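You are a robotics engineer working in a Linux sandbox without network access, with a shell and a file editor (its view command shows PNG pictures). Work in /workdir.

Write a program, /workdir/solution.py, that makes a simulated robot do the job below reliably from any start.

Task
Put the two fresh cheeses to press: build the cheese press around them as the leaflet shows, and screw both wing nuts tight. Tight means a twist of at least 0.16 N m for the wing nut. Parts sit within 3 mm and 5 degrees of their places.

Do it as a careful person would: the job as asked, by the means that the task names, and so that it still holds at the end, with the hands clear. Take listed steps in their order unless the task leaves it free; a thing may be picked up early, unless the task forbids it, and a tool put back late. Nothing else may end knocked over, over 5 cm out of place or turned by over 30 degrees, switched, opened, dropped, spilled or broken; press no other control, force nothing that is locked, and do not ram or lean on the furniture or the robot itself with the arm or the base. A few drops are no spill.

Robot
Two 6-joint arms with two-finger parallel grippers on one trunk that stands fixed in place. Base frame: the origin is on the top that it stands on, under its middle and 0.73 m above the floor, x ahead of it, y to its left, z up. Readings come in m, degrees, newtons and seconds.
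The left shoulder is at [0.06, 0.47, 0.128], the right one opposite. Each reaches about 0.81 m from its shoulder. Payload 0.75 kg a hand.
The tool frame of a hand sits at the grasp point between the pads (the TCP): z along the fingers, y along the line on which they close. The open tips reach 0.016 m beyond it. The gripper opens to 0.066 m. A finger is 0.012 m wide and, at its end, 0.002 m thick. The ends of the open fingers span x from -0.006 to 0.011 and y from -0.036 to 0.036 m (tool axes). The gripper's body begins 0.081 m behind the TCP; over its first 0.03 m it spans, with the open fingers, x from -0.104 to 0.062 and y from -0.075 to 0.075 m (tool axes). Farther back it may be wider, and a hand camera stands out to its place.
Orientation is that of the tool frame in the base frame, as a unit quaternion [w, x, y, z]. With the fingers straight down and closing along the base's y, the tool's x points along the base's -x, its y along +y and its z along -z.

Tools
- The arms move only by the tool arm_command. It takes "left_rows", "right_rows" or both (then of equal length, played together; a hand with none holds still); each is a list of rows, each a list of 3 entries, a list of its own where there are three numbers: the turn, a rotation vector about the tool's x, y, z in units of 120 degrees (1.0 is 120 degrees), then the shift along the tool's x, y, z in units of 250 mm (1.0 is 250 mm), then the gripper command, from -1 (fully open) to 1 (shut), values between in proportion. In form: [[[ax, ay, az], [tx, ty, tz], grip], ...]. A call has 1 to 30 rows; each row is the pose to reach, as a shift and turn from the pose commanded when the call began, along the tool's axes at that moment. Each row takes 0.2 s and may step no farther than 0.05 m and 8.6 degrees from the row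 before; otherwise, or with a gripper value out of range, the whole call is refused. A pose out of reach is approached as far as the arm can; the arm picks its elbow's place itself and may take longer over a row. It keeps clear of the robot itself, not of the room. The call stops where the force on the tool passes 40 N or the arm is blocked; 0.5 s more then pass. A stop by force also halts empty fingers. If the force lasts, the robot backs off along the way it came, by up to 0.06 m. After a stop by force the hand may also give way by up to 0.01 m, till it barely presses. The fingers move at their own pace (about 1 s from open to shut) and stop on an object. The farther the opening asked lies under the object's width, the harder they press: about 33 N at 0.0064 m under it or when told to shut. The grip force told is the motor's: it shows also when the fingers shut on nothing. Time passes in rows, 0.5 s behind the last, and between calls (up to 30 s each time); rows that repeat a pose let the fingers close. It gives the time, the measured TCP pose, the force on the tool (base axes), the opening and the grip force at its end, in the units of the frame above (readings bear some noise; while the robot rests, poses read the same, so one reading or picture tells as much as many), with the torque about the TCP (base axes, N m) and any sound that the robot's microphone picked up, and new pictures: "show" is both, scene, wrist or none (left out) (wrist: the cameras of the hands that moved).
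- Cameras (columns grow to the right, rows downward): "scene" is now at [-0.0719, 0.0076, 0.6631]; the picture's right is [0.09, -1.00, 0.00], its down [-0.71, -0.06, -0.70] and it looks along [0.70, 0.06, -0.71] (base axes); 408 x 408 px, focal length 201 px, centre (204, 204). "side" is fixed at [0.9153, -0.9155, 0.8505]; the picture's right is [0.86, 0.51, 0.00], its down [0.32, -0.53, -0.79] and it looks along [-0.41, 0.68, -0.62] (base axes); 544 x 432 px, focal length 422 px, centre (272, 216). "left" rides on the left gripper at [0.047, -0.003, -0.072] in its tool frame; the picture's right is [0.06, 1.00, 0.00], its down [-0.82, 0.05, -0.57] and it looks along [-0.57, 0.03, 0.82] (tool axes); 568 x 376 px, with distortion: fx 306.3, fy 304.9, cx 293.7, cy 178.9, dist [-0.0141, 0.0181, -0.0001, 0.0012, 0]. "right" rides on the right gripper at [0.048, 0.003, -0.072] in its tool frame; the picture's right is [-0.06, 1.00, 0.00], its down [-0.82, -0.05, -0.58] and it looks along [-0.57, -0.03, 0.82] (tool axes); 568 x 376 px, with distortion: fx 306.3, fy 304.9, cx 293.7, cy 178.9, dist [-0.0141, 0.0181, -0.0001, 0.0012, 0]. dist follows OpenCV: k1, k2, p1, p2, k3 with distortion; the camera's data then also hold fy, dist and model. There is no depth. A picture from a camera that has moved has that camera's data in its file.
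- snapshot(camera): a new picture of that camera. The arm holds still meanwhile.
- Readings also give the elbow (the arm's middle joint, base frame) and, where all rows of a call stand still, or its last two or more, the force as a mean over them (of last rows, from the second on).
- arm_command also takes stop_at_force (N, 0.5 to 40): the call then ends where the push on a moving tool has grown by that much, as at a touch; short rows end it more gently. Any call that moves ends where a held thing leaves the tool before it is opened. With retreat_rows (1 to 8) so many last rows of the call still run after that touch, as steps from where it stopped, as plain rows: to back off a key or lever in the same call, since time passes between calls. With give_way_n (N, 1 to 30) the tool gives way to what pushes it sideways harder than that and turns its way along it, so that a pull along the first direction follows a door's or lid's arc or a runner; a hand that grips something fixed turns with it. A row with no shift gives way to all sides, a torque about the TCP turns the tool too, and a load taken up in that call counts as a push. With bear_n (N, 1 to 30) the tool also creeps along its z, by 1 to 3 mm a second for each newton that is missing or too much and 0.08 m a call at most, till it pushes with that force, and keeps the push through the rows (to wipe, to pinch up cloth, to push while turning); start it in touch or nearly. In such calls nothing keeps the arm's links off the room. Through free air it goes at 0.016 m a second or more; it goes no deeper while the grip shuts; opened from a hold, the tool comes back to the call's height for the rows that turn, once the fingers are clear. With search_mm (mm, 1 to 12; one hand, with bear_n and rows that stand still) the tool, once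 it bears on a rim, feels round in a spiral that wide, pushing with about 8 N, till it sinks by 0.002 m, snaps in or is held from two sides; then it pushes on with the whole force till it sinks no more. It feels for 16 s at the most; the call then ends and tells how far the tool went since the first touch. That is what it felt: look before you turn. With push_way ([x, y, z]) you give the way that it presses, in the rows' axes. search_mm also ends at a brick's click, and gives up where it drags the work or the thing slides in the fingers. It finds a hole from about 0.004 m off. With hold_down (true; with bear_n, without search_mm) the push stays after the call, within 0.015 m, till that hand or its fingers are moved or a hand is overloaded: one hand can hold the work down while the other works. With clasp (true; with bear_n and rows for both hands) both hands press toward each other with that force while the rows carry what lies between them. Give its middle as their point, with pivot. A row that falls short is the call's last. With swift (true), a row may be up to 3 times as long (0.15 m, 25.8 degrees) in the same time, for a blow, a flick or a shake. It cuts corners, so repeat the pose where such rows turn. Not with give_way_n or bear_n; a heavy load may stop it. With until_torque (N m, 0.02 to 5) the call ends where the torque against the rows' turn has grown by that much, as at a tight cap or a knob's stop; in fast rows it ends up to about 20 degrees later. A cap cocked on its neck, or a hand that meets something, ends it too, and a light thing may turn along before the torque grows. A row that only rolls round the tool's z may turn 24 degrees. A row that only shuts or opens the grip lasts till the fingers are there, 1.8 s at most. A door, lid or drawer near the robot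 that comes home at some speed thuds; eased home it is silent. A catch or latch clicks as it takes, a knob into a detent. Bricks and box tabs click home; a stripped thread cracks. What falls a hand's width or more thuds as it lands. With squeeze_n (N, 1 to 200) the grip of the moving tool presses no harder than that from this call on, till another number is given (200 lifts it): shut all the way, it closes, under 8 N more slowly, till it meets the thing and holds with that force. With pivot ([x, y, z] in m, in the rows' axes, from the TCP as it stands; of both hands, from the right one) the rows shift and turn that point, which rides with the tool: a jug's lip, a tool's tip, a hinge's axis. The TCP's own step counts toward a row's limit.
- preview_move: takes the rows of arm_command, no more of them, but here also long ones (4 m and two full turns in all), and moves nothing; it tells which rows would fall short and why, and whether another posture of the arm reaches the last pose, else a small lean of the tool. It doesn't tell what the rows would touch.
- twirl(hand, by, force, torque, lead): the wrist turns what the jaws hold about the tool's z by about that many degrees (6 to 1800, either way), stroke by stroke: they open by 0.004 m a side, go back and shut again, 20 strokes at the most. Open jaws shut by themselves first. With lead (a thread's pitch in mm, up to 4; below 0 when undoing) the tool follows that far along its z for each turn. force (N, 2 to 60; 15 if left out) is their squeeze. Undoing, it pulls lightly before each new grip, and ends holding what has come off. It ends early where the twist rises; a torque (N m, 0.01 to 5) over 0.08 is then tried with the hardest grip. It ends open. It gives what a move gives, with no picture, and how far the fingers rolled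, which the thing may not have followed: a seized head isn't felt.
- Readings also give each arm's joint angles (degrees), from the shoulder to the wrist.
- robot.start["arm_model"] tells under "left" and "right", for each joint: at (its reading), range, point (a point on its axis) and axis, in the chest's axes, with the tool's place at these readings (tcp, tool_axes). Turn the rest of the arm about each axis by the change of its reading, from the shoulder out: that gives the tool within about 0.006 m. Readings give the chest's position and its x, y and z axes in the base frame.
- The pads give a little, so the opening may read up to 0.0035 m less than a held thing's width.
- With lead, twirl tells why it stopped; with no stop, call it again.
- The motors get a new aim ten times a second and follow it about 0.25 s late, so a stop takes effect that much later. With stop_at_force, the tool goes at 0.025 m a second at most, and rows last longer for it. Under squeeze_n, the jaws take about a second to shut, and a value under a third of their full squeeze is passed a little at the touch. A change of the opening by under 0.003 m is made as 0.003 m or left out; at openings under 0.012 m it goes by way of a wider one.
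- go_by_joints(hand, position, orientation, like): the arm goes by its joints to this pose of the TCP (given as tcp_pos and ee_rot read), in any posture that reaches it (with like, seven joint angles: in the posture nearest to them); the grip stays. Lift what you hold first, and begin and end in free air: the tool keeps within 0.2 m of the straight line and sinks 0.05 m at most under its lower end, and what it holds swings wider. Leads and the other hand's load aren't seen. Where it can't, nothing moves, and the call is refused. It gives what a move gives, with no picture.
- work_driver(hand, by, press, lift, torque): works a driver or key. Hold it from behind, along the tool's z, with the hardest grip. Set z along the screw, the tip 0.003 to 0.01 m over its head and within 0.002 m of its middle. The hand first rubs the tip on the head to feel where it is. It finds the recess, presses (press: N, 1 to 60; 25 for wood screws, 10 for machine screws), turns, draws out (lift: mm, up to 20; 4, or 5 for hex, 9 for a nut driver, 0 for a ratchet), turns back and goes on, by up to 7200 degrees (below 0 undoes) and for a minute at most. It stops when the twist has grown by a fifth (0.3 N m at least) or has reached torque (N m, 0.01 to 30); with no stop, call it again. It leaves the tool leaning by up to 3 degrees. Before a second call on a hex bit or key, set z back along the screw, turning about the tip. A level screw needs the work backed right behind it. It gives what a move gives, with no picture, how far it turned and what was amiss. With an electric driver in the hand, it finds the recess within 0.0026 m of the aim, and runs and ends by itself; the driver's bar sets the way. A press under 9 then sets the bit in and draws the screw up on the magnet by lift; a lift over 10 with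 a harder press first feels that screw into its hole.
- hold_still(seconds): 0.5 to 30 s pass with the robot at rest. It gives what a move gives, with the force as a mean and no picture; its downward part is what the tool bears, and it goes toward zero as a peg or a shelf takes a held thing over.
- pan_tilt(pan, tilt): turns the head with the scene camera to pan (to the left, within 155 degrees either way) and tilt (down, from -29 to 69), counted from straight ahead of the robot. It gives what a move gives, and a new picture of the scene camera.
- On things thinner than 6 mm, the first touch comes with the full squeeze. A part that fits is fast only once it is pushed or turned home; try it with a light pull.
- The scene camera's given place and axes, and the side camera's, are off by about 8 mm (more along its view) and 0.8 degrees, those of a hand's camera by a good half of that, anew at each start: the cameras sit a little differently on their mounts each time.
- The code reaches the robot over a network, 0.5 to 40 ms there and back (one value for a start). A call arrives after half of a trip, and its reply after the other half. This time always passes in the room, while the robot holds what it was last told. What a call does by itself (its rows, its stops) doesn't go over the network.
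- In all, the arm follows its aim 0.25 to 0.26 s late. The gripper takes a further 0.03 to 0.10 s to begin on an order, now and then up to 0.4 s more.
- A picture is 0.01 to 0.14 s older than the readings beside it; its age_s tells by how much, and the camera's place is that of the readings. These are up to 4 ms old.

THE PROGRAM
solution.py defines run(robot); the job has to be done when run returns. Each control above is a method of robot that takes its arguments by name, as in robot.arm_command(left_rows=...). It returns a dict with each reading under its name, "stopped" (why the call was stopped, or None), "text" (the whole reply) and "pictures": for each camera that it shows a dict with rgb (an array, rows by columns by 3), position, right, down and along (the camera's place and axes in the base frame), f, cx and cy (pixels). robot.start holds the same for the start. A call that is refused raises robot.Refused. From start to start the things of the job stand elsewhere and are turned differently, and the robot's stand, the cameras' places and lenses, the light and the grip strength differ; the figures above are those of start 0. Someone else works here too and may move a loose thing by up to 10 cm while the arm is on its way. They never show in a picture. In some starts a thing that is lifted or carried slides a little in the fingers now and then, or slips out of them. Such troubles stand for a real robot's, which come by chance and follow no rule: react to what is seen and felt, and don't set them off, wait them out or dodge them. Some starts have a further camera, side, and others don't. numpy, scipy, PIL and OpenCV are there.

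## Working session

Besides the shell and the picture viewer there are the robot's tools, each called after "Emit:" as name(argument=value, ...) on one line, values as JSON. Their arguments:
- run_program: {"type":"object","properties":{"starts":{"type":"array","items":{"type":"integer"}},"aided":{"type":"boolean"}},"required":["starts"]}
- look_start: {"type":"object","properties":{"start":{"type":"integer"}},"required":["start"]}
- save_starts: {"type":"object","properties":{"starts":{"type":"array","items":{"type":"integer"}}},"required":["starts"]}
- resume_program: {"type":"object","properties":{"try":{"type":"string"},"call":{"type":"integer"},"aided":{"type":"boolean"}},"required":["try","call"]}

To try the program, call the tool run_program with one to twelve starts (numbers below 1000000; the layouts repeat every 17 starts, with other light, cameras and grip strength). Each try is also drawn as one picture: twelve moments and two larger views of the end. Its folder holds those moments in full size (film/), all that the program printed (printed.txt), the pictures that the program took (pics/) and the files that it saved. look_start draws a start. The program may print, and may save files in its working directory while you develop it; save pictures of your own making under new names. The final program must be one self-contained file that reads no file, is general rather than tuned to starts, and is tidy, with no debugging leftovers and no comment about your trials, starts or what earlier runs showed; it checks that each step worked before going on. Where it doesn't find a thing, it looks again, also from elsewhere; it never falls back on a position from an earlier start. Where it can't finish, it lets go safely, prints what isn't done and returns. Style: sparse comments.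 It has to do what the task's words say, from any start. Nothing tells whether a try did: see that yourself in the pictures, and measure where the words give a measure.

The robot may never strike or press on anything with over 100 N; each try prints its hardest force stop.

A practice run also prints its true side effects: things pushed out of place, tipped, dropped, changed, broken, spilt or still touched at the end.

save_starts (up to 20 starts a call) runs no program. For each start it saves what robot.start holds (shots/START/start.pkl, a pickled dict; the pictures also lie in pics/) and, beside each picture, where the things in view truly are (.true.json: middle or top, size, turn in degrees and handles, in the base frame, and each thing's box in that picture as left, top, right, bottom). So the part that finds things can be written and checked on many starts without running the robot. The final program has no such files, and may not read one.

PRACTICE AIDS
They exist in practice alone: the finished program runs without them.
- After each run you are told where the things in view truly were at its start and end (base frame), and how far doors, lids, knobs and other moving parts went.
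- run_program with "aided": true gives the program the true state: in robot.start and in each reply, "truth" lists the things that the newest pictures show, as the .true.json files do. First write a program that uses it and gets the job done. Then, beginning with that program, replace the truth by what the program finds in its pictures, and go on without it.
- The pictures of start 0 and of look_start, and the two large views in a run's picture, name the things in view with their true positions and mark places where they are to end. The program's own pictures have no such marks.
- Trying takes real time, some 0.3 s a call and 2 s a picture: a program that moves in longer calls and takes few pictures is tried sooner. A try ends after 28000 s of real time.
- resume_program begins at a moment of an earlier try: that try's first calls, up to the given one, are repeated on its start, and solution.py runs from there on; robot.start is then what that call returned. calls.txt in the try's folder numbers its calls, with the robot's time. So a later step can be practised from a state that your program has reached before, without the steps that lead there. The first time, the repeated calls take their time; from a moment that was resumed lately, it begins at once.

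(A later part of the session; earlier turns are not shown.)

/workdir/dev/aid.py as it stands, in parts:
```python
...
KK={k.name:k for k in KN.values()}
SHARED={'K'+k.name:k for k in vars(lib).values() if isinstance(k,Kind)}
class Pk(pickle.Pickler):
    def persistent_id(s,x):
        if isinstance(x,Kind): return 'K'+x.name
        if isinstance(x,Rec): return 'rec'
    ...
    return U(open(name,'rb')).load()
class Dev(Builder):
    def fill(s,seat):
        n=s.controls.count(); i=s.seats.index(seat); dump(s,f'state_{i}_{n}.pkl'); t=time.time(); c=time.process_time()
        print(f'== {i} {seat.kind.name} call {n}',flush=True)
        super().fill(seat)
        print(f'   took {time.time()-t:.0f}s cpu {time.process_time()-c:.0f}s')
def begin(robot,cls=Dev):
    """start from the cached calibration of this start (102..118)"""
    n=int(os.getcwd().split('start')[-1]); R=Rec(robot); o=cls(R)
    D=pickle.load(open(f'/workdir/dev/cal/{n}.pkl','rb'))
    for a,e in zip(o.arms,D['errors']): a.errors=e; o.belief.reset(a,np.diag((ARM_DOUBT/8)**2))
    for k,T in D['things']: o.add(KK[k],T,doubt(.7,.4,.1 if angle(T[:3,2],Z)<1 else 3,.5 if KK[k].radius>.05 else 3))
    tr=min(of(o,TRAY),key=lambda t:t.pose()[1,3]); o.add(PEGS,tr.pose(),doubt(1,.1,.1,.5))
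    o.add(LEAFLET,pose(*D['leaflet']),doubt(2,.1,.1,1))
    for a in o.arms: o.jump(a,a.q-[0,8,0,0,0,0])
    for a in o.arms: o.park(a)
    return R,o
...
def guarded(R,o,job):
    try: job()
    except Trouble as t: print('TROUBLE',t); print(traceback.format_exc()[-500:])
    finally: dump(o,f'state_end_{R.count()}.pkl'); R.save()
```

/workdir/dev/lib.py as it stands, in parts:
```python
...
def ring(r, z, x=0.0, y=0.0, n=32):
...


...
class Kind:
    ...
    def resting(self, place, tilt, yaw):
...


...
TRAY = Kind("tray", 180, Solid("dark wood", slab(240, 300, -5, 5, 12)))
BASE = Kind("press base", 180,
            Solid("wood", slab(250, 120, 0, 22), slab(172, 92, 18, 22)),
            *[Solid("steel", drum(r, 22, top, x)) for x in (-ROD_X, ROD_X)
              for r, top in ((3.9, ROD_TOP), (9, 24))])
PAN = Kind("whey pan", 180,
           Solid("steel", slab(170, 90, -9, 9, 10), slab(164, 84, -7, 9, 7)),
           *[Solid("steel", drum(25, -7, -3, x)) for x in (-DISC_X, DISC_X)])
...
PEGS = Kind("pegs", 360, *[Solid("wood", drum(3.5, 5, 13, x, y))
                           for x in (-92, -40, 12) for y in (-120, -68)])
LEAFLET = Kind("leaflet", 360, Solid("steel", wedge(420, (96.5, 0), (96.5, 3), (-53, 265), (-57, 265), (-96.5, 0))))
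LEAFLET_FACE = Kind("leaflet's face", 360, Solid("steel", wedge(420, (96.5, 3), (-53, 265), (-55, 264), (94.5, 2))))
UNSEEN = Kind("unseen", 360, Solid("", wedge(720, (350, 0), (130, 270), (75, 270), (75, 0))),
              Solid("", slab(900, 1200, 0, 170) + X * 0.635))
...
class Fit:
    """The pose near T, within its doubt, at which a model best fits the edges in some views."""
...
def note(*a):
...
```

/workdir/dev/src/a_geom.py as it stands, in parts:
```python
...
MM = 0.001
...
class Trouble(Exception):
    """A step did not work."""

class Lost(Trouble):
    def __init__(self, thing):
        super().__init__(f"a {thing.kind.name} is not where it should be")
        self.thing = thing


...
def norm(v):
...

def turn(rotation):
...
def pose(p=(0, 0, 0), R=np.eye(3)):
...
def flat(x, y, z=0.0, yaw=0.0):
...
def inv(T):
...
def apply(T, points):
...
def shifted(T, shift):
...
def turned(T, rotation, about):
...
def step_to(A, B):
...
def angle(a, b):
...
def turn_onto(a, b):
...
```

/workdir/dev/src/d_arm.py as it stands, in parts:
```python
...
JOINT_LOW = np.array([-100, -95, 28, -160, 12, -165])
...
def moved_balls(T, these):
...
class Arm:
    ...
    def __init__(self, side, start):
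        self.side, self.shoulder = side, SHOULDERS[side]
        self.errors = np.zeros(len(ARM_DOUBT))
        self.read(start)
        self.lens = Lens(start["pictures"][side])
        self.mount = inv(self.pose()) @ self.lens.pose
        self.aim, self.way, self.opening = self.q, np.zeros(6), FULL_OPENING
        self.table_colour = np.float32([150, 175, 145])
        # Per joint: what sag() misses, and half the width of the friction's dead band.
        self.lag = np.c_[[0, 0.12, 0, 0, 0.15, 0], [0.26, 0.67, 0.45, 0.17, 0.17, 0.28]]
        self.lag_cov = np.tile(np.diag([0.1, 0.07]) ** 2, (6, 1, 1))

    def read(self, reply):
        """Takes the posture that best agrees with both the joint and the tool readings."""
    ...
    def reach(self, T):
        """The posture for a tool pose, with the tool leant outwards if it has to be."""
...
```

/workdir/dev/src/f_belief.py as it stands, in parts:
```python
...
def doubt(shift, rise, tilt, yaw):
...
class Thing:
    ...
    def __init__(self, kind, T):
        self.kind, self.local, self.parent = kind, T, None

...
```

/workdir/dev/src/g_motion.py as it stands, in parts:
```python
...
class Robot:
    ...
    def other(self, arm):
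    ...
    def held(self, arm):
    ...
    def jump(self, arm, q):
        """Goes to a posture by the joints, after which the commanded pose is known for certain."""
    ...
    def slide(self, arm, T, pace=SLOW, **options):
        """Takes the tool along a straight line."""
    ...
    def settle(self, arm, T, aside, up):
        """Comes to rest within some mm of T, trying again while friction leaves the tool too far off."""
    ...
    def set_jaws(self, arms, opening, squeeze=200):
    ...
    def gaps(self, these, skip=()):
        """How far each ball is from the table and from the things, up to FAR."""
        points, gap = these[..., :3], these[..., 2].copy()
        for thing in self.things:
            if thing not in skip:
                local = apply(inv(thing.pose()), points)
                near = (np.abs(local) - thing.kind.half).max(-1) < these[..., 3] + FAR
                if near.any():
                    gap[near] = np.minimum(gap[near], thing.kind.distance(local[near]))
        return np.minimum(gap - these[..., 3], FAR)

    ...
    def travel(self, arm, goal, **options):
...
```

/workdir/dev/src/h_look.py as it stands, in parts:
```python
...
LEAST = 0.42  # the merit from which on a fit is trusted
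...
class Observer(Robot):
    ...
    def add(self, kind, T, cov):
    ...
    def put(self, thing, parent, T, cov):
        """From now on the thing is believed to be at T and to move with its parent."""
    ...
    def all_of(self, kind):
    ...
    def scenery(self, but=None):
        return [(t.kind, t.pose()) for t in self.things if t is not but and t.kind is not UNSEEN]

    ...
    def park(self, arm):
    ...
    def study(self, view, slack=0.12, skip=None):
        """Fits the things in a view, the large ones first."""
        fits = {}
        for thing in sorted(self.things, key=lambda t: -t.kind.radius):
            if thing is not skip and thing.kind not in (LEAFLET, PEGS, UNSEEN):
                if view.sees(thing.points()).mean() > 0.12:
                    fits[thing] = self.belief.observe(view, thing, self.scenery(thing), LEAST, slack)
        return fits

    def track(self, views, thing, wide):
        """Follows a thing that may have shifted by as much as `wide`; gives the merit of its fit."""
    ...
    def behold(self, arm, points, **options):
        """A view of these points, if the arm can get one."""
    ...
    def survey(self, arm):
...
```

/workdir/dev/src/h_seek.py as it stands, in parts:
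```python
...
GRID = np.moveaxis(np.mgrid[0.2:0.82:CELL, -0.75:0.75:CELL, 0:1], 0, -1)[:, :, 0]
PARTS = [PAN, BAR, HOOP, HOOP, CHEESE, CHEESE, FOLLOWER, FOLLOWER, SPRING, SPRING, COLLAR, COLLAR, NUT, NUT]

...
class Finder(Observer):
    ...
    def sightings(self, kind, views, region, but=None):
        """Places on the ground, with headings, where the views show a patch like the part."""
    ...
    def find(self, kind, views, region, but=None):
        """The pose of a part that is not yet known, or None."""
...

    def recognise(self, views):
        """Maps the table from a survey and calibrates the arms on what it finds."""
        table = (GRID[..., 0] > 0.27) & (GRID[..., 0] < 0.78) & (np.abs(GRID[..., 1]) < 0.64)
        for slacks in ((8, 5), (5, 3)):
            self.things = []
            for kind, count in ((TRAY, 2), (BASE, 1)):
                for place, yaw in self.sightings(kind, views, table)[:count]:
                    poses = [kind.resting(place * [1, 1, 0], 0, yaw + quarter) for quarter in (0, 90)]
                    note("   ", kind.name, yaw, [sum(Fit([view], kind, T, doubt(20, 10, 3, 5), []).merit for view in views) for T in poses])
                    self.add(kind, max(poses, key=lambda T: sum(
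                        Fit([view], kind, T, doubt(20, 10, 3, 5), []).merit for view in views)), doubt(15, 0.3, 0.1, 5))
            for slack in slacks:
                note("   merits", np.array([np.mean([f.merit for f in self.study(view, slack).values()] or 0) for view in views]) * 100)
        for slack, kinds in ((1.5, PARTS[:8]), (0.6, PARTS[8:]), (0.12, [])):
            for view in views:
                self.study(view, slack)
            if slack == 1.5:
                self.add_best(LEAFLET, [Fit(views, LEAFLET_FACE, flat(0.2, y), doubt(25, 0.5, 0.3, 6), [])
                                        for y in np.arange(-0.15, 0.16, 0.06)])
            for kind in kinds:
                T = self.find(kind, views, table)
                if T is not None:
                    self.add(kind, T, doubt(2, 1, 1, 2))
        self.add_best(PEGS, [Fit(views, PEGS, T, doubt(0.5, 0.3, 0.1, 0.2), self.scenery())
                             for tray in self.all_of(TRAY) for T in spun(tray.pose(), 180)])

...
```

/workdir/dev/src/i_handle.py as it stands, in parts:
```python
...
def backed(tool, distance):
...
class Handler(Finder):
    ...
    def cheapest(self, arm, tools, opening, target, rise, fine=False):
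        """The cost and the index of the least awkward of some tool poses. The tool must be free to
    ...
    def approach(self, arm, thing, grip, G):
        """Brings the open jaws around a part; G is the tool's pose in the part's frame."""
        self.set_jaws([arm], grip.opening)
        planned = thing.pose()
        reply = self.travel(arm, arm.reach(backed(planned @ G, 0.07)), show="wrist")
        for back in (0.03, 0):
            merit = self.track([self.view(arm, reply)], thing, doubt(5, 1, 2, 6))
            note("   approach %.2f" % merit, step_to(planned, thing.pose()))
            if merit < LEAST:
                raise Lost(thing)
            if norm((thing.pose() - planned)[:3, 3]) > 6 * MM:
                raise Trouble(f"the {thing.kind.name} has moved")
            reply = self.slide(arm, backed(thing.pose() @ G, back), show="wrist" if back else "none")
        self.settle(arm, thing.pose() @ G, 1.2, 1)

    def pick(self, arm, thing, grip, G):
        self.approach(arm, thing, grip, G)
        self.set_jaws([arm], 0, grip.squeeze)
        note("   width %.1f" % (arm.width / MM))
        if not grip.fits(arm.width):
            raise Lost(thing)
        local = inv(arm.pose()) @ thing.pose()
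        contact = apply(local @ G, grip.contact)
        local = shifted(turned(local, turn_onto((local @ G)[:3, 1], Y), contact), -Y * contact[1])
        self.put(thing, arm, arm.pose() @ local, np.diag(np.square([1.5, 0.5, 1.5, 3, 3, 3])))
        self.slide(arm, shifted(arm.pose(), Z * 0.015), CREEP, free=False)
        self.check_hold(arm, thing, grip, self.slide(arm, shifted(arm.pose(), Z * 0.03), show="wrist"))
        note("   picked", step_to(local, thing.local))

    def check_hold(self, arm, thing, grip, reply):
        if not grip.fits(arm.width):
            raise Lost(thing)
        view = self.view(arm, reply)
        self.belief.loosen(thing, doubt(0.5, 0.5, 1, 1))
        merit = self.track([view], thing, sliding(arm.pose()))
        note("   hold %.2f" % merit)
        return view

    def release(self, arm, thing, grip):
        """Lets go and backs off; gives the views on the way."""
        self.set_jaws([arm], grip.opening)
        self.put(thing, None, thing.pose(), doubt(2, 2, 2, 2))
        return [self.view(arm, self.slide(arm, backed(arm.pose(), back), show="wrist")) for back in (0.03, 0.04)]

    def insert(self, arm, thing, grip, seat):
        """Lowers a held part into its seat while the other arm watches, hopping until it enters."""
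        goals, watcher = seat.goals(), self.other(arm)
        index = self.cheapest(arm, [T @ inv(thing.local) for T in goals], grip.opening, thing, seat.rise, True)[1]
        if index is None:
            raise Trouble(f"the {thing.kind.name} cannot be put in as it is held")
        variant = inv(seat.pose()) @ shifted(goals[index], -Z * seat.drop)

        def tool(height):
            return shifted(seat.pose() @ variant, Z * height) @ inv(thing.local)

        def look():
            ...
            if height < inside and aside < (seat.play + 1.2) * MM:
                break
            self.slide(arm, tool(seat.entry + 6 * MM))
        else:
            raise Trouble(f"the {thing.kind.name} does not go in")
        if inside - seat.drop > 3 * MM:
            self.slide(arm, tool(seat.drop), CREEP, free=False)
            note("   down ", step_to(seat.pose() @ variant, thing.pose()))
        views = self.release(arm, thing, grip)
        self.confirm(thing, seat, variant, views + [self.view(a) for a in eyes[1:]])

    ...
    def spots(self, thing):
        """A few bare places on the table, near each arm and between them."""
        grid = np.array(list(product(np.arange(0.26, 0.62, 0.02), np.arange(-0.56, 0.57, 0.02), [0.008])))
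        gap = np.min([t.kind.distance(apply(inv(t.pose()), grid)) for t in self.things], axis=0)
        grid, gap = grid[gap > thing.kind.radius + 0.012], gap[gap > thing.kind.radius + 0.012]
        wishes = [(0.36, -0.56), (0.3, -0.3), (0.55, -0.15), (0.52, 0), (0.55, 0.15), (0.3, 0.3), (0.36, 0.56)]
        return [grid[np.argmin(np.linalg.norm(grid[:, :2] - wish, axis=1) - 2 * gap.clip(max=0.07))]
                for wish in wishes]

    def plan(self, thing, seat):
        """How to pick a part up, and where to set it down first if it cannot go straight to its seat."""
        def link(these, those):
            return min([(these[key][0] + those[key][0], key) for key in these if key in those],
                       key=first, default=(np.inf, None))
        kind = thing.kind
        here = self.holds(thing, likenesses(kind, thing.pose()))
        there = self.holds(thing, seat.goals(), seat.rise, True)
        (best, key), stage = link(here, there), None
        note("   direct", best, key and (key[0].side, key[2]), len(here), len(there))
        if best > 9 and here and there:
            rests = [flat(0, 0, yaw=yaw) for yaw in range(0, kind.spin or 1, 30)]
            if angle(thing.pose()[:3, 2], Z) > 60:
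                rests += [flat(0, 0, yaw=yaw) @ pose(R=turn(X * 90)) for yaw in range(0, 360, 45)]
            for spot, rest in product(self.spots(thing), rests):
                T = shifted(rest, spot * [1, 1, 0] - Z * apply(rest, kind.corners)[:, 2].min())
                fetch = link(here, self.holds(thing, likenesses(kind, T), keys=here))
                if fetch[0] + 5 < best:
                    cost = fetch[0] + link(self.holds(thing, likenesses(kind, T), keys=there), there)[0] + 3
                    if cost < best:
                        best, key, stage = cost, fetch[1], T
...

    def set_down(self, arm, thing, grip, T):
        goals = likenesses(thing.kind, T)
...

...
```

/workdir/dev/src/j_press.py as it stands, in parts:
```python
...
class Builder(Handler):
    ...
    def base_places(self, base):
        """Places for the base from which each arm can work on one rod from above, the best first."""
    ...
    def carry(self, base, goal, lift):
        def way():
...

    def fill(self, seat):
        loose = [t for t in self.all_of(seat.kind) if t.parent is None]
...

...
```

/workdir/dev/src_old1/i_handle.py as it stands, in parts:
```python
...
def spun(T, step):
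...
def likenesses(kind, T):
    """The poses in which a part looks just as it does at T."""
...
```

```bash
cd /workdir/dev; export OMP_NUM_THREADS=1 OPENBLAS_NUM_THREADS=1; for n in $(seq 102 118); do cp cal/n$n.pkl cal/$n.pkl; done; python3 - <<'E'
def sub(f,a,b):
    s=open('/workdir/dev/src/'+f).read(); assert s.count(a)==1,(f,a,s.count(a)); open('/workdir/dev/src/'+f,'w').write(s.replace(a,b))
s=open('/workdir/dev/src/h_seek.py').read()
a=s.index('    def recognise')
s=s[:a]+'''    def lay(self, thing, T):
        """Believes a thing to lie at T, on whatever is under it."""
        def gap():
            return self.gaps(moved_balls(thing.pose(), thing.kind.balls), others).min(keepdims=True)[0] / MM
        others = [t for t in self.things if t.kind is not TRAY or t is thing]
        self.put(thing, None, T, doubt(2, 1.5, 2, 2))
        tilt = angle(T[:3, 2], Z)
        if min(tilt, 180 - tilt) < 3 and abs(gap()) < 3:
            thing.local = turned(T, turn_onto(T[:3, 2], Z * np.sign(T[2, 2])), T[:3, 3])
            self.put(thing, None, shifted(thing.local, -Z * gap() * MM), doubt(2, 0.4, 0.5, 2))
        elif abs(gap()) < 3:
            self.put(thing, None, shifted(T, -Z * gap() * MM / 2), doubt(2, 0.8, 2, 2))

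    def calibrate(self, views):
        """Finds the trays and the base in rough views, and with them the errors of the arms."""
        def support(kind, T):
            fits = [Fit([view], kind, T, doubt(20, 10, 3, 5), []) for view in views]
            return sum(fit.merit + fit.contrast for fit in fits)
        for slacks in ((8, 5), (5, 3, 1.5)):
            self.things = []
            for kind, count in ((TRAY, 2), (BASE, 1)):
                for place, yaw in self.sightings(kind, views, TABLE)[:count]:
                    poses = [kind.resting(place * [1, 1, 0], 0, yaw + quarter) for quarter in (0, 90)]
                    self.add(kind, max(poses, key=lambda T: support(kind, T)), doubt(15, 0.3, 0.1, 5))
            for slack, view in product(slacks, views):
                self.study(view, slack)

    def recognise(self, views):
        """Maps the table from a survey."""
        def add_best(kind, fits):
            self.add(kind, max(fits, key=lambda fit: fit.merit + 0.3 * fit.contrast).pose, doubt(1, 1, 1, 1))
        self.calibrate(views)
        add_best(LEAFLET, [Fit(views, LEAFLET_FACE, flat(0.2, y), doubt(25, 0.5, 0.3, 6), [])
                           for y in np.arange(-0.15, 0.16, 0.06)])
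        for kinds, slack in ((PARTS[:8], 0.6), (PARTS[8:], 0.12)):
            for kind in kinds:
                T = self.find(kind, views, TABLE)
                if T is not None:
                    self.lay(self.add(kind, T, doubt(2, 2, 2, 2)), T)
            for view in views:
                self.study(view, slack)
        add_best(PEGS, [Fit(views, PEGS, T, doubt(0.5, 0.3, 0.1, 0.2), self.scenery())
                        for tray in self.all_of(TRAY) for T in spun(tray.pose(), 180)])

    def search(self, kind, around, thing=None):
        """Looks for a part in ever wider circles, from ever new sides."""
        views = []
        for radius in (0.14, 0.2, 0.35, 2):
            ring_of_places = around * [1, 1, 0] + ring(min(radius * 0.6, 0.2) / MM, 20, n=12)
            for arm in sorted(self.arms, key=lambda arm: norm(arm.shoulder - around)):
                for _ in range(2):
                    if radius < 1 and (radius > 0.15 or len(views) < 2):
                        self.park(self.other(arm))
                        views += self.behold(arm, ring_of_places, but=thing, unlike=views)
                if radius > 1:
                    views += self.survey(arm)
            for view in views:
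                self.study(view, skip=thing)
            T = views and self.find(kind, views, np.linalg.norm((GRID - around)[..., :2], axis=2) < radius, thing)
            if T is not None and len(T):
                thing = thing or self.add(kind, T, doubt(2, 2, 2, 2))
                self.lay(thing, T)
                return self.track(views[-3:], thing, doubt(2, 1, 2, 2))
        raise Stuck(f"a {kind.name} is nowhere to be seen")


'''
s=s.replace('PARTS = [PAN','TABLE = (GRID[..., 0] > 0.27) & (GRID[..., 0] < 0.78) & (np.abs(GRID[..., 1]) < 0.64)\nPARTS = [PAN')
s=s.replace('''others).min(keepdims=True)[0] / MM''','''others).min() / MM''')
open('/workdir/dev/src/h_seek.py','w').write(s)
sub('a_geom.py','''class Lost(''','''class Stuck(Exception):
    """The job cannot be finished."""


class Lost(''')
sub('d_arm.py','''        self.table_colour =''','''        self.grip = None
        self.table_colour =''')

s=open('/workdir/dev/src/i_handle.py').read()
s=s.replace('''        self.set_jaws([arm], grip.opening)
        planned = thing.pose()
''','''        arm.grip, planned = grip, thing.pose()
        self.set_jaws([arm], grip.opening)
''').replace('''        self.settle(arm, thing.pose() @ G, 1.2, 1)
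''','''        if (inv(arm.pose()) @ thing.pose() @ G)[2, 3] > 6 * MM:
            raise Lost(thing)
        self.settle(arm, thing.pose() @ G, 1.2, 1)
''')
s=s.replace('def check_hold(self, arm, thing, grip, reply):\n        if not grip.fits','def check_hold(self, arm, thing, reply):\n        if not arm.grip.fits').replace('self.check_hold(arm, thing, grip, ','self.check_hold(arm, thing, ')
s=s.replace('def release(self, arm, thing, grip):','def release(self, arm, thing):').replace('''on the way."""
        self.set_jaws([arm], grip.opening)''','''on the way."""
        self.set_jaws([arm], arm.grip.opening)''').replace('self.release(arm, thing, grip)','self.release(arm, thing)')
s=s.replace('def insert(self, arm, thing, grip, seat):','def insert(self, arm, thing, seat):').replace('''for T in goals], grip.opening, thing, seat.rise, True)[1]''','''for T in goals], arm.grip.opening, thing, seat.rise, True)[1]''')
a=s.index('    def set_down(')
s=s[:a]+'''    def set_down(self, arm, thing, poses):
        """Puts a held part on the table in the handiest of these poses."""
        goals = [S for T in poses for S in likenesses(thing.kind, T)]
        index = self.cheapest(arm, [T @ inv(thing.local) for T in goals], arm.grip.opening, thing, 0.015)[1]
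        if index is None:
            raise Trouble(f"the {thing.kind.name} cannot be set down as it is held")
        T = goals[index]
        self.check_hold(arm, thing, self.travel(arm, arm.reach(shifted(T, Z * 0.03) @ inv(thing.local)), show="wrist"))
        self.slide(arm, shifted(T, Z * 4 * MM) @ inv(thing.local))
        self.slide(arm, T @ inv(thing.local), 2, free=False)
        views = self.release(arm, thing)
        self.lay(thing, pose(thing.pose()[:3, 3] * [1, 1, 0] + T[:3, 3] * Z, T[:3, :3]))
        merit = self.track(views, thing, doubt(4, 1, 5, 8))
        note("   set down %.2f" % merit, step_to(T, thing.pose()))
        if merit < LEAST:
            raise Lost(thing)

    def install(self, thing, seat):
        """Takes a part to its seat or, if one grip cannot do that, a stage nearer to it."""
        arm, grip, G, stage = self.plan(thing, seat)
        self.park(self.other(arm))
        self.pick(arm, thing, grip, G)
        if stage is None:
            self.insert(arm, thing, seat)
        else:
            self.set_down(arm, thing, [stage])

    def withdraw(self, arm):
        """Takes a hand up into free air."""
        T = arm.pose()
        if T[2, 3] < 0.22:
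            if not self.held(arm):
                self.set_jaws([arm], max(arm.width, arm.grip.opening if arm.grip else 0))
                self.slide(arm, backed(T, 0.03), free=False)
            self.slide(arm, shifted(arm.pose(), Z * min(0.22 - T[2, 3], 0.1)), free=False)
        self.jump(arm, np.maximum(arm.q - [0, 2, 0, 0, 0, 0], JOINT_LOW))

    def recover(self, trouble):
        """Frees both hands after a step that failed, and finds again what was lost."""
        note("   RECOVER", trouble)
        if isinstance(trouble, Lost):
            trouble.thing.lost = True
        for arm in self.arms:
            for thing in self.held(arm):
                if not arm.grip.fits(arm.width):
                    self.put(thing, None, thing.pose(), doubt(9, 9, 9, 9))
                    thing.lost = True
            self.withdraw(arm)
        for arm in self.arms:
            for thing in self.held(arm):
                self.park(self.other(arm))
                self.set_down(arm, thing, [thing.kind.resting(spot, tilt, yaw) for spot in self.spots(thing)
                                           for tilt in thing.kind.tilts[:2] for yaw in range(0, 360, 45)])
        for thing in self.things:
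            if thing.lost:
                self.search(thing.kind, thing.pose()[:3, 3], thing)
                thing.lost = False


'''
s=s.replace('''            rests = [flat(0, 0, yaw=yaw) for yaw in range(0, kind.spin or 1, 30)]
            if angle(thing.pose()[:3, 2], Z) > 60:
                rests += [flat(0, 0, yaw=yaw) @ pose(R=turn(X * 90)) for yaw in range(0, 360, 45)]
            for spot, rest in product(self.spots(thing), rests):
                T = shifted(rest, spot * [1, 1, 0] - Z * apply(rest, kind.corners)[:, 2].min())
''','''            rests = [(0, yaw) for yaw in range(0, kind.spin or 1, 30)]
            if angle(thing.pose()[:3, 2], Z) > 60:
                rests += list(product(kind.tilts[1:2], range(0, 360, 45)))
            for spot, rest in product(self.spots(thing), rests):
                T = kind.resting(spot, *rest)
''').replace("grid, gap = grid[gap > thing.kind.radius + 0.012], gap","grid, gap = grid[gap > thing.kind.radius + 0.012] * [1, 1, 0], gap")
s=s.replace("if best > 9 and here","if best > 6.5 and here")
open('/workdir/dev/src/i_handle.py','w').write(s)
sub('f_belief.py','self.kind, self.local, self.parent = kind, T, None','self.kind, self.local, self.parent, self.lost = kind, T, None, False')
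sub('h_look.py','for t in self.things if t is not but and t.kind is not UNSEEN]','for t in self.things if t is not but and t.kind is not UNSEEN and not t.lost]')
sub('h_look.py','if thing is not skip and thing.kind not in','if thing is not skip and not thing.lost and thing.kind not in')
sub('g_motion.py','            if thing not in skip:','            if thing not in skip and not thing.lost:')
s=open('/workdir/dev/src/j_press.py').read()
a=s.index('    def fill(')
s=s[:a]+'''    def advance(self, seat):
        loose = [t for t in self.all_of(seat.kind) if t.parent is None]
        if not loose:
            self.search(seat.kind, np.array([0.5, 0, 0]))
        elif seat.kind is BASE:
            self.carry(loose[0], self.base_places(loose[0])[0], 0.04)
            seat.thing = loose[0]
        else:
            self.install(min(loose, key=lambda t: norm(t.pose()[:3, 3] - seat.pose()[:3, 3])), seat)

    def persist(self, step, done, what):
        """Repeats a step until it is done, clearing up after each mishap."""
        trouble = None
        for _ in range(10):
            try:
                if trouble:
                    self.recover(trouble)
                trouble = None
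                step()
            except Trouble as mishap:
                trouble = mishap
            if done() and not trouble:
                return
        raise Stuck(f"could not {what} ({trouble})")

    def fill(self, seat):
        self.persist(lambda: self.advance(seat), lambda: seat.thing, f"put a {seat.kind.name} in its place")

    def build(self):
        for seat in self.seats:
            if seat.thing is None:
                self.fill(seat)
'''
open('/workdir/dev/src/j_press.py','w').write(s)
s=open('/workdir/dev/aid.py').read()
s=s.replace("except Trouble as t:","except (Trouble,Stuck) as t:").replace("for k,T in D['things']: o.add(KK[k],T,doubt(.7,.4,.1 if angle(T[:3,2],Z)<1 else 3,.5 if KK[k].radius>.05 else 3))","""for k,T in D['things']:
        t=o.add(KK[k],T,doubt(.7,.3,.1,.3))
        if KK[k] not in (TRAY,BASE): o.lay(t,T)""")
s=s.replace("class Dev(Builder):\n","""class Dev(Builder):
    troubles=0
    def recover(s,t):
        s.troubles+=1
        if s.troubles>LIMIT[0]: raise Stuck(f'dev limit: {t}')
        super().recover(t)
""").replace("class Pk(","LIMIT=[3]\nclass Pk(")
open('/workdir/dev/aid.py','w').write(s)
E
bash build.sh; python3 -c "import aid"
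```

```text
(no output)
```

Emit:
run_program(starts=[106], aided=true)

```text
start 106: the program ran to its end; ended at 523 s after 269 calls; force stops 0; side effects: cp hoop on the floor; picture: runs/029_start106/film.png
truly, at the start (base frame, m): cheese press base middle [0.431, -0.056, 0.08], turned 114.0 degrees; whey pan middle [0.451, -0.408, 0.019], turned -173.0 degrees; press bar middle [0.49, -0.277, 0.019], turned -173.0 degrees; cheese hoop middle [0.641, 0.12, 0.032], turned -159.0 degrees; fresh cheese middle [0.548, 0.187, 0.025], turned -144.0 degrees; cheese follower middle [0.427, 0.2, 0.028], turned 90.0 degrees; press spring middle [0.63, -0.431, 0.025], turned 97.0 degrees; spring collar middle [0.624, -0.381, 0.015], turned 97.0 degrees; cheese hoop middle [0.681, 0.357, 0.03], turned 114.0 degrees; fresh cheese middle [0.533, 0.365, 0.025], turned -134.0 degrees; cheese follower middle [0.474, 0.276, 0.028], turned 154.0 degrees; press spring middle [0.53, -0.496, 0.009], turned 10.0 degrees; spring collar middle [0.572, -0.388, 0.015], turned 97.0 degrees; wing nut middle [0.592, -0.482, 0.008], turned 58.0 degrees; wing nut middle [0.566, -0.336, 0.021], turned 97.0 degrees; leaflet middle [0.183, 0.002, 0.133], turned 97.0 degrees
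truly, at the end (base frame, m): cheese press base middle [0.393, -0.022, 0.08], turned 90.0 degrees; whey pan middle [0.393, -0.022, 0.027], turned -90.0 degrees; press bar middle [0.49, -0.277, 0.019], turned -173.0 degrees; cheese hoop middle [0.368, 0.658, -0.706], turned -34.0 degrees; fresh cheese middle [0.548, 0.187, 0.025], turned -144.0 degrees; cheese follower middle [0.427, 0.2, 0.028], turned 90.0 degrees; press spring middle [0.63, -0.431, 0.025], turned 97.0 degrees; spring collar middle [0.624, -0.381, 0.015], turned 97.0 degrees; cheese hoop middle [0.681, 0.357, 0.03], turned 114.0 degrees; fresh cheese middle [0.533, 0.365, 0.025], turned -134.0 degrees; cheese follower middle [0.474, 0.276, 0.028], turned 154.0 degrees; press spring middle [0.53, -0.496, 0.009], turned 10.0 degrees; spring collar middle [0.572, -0.388, 0.015], turned 97.0 degrees; wing nut middle [0.592, -0.482, 0.008], turned 58.0 degrees; wing nut middle [0.566, -0.336, 0.021], turned 97.0 degrees; press bar board middle [0.5, -0.356, 0.009], turned 97.0 degrees
     look left {'base': 0.95, ' pan': 0.64, 'hoop': 0.73} [ 0.3 -0.1 -1.7 -0.2 -0.1  0.1]
      look right {'base': 0.68, ' pan': 0.62, 'hoop': 0.7} [ 0.3 -0.1 -1.7 -0.1 -0.1  0.1]
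   aside 0.4 above 0.8
   hover [-0.4 -0.1  4.4 -0.1  0.1  0.2] [-63.  37.  73.  22.  38. 136.]
   probe 0.0 [ 1.1 -2.  -1.5 -0.5 -0.3  0.1]
      look left {'base': 0.97, ' pan': 0.64, 'hoop': 0.75} [ 0.7 -1.1 -1.3  0.3  0.5  0.1]
      look right {'base': 0.68, ' pan': 0.61, 'hoop': 0.72} [ 0.8 -1.2 -1.4  0.4  0.6  0. ]
   aside 1.4 above 1.4
   hover [-0.   0.5  4.2  0.2  0.1  0.2] [-63.  37.  74.  24.  36. 134.]
   probe 0.0 [ 0.6 -1.3 -1.8 -0.4 -0.3 -0.2]
      look left {'base': 0.94, ' pan': 0.64, 'hoop': 0.73} [ 0.6 -0.8 -1.8  0.1 -0.1 -0.1]
      look right {'base': 0.7, ' pan': 0.63, 'hoop': 0.74} [ 0.6 -0.9 -1.8  0.1 -0.  -0.2]
   aside 1.1 above 0.6
   hover [ 0.7  0.3  5.1  0.1 -0.2  0.1] [-63.  36.  75.  25.  35. 134.]
   probe 0.0 [ 2.  -2.  -0.9 -0.5 -0.7 -0.4]
      look left {'base': 0.95, ' pan': 0.62, 'hoop': 0.73} [ 1.3 -1.7 -0.9  1.3  1.3 -0.4]
      look right {'base': 0.7, ' pan': 0.61, 'hoop': 0.68} [ 1.3 -1.8 -1.   1.3  1.3 -0.5]
   aside 2.2 above 2.4
   hover [-0.7  0.3  1.9 -0.   0.1  0.1] [-63.  36.  78.  30.  31. 129.]
   probe 0.0 [ 0.5 -0.9 -1.9 -0.3 -0.3  0. ]
      look left {'base': 0.95, ' pan': 0.61, 'hoop': 0.73} [ 0.6 -0.7 -1.8 -0.1 -0.   0. ]
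      look right {'base': 0.71, ' pan': 0.62, 'hoop': 0.7} [ 0.6 -0.8 -1.8 -0.   0.   0. ]
   aside 1.0 above 0.6
   hover [-0.7 -0.6  4.1 -0.2  0.  -0. ] [-63.  35.  78.  30.  31. 128.]
   probe 0.0 [ 1.1 -1.5 -2.4 -0.5 -0.5 -0.2]
      look left {'base': 0.97, ' pan': 0.6, 'hoop': 0.74} [ 0.5 -1.  -1.9  0.1 -0.1 -0.2]
      look right {'base': 0.69, ' pan': 0.64, 'hoop': 0.73} [ 0.5 -1.1 -2.   0.1 -0.  -0.3]
   aside 1.2 above 0.5
   RECOVER the hoop does not go in
   hold 0.74
   ! 267 None ['heard: thud, thud']
   set down 0.00 [1.5 0.5 0.  0.  0.  0. ]
TROUBLE dev limit: a hoop is not where it should be
(seat), lambda: seat.thing, f"put a {seat.kind.name} in its place")
    ~~~~~~~~~~~~^^^^^^^^^^^^^^^^^^^^^^^^^^^^^^^^^^^^^^^^^^^^^^^^^^^^^^^^^^^^^^^^^^^^^^^^^^^^^^^^^^^^^^^^
  File "/workdir/dev/lib.py", line 1676, in persist
    self.recover(trouble)
    ~~~~~~~~~~~~^^^^^^^^^
  File "/workdir/dev/aid.py", line 21, in recover
    if s.troubles>LIMIT[0]: raise Stuck(f'dev limit: {t}')
                            ^^^^^^^^^^^^^^^^^^^^^^^^^^^^^^
lib.Stuck: dev limit: a hoop is not where it should be
```

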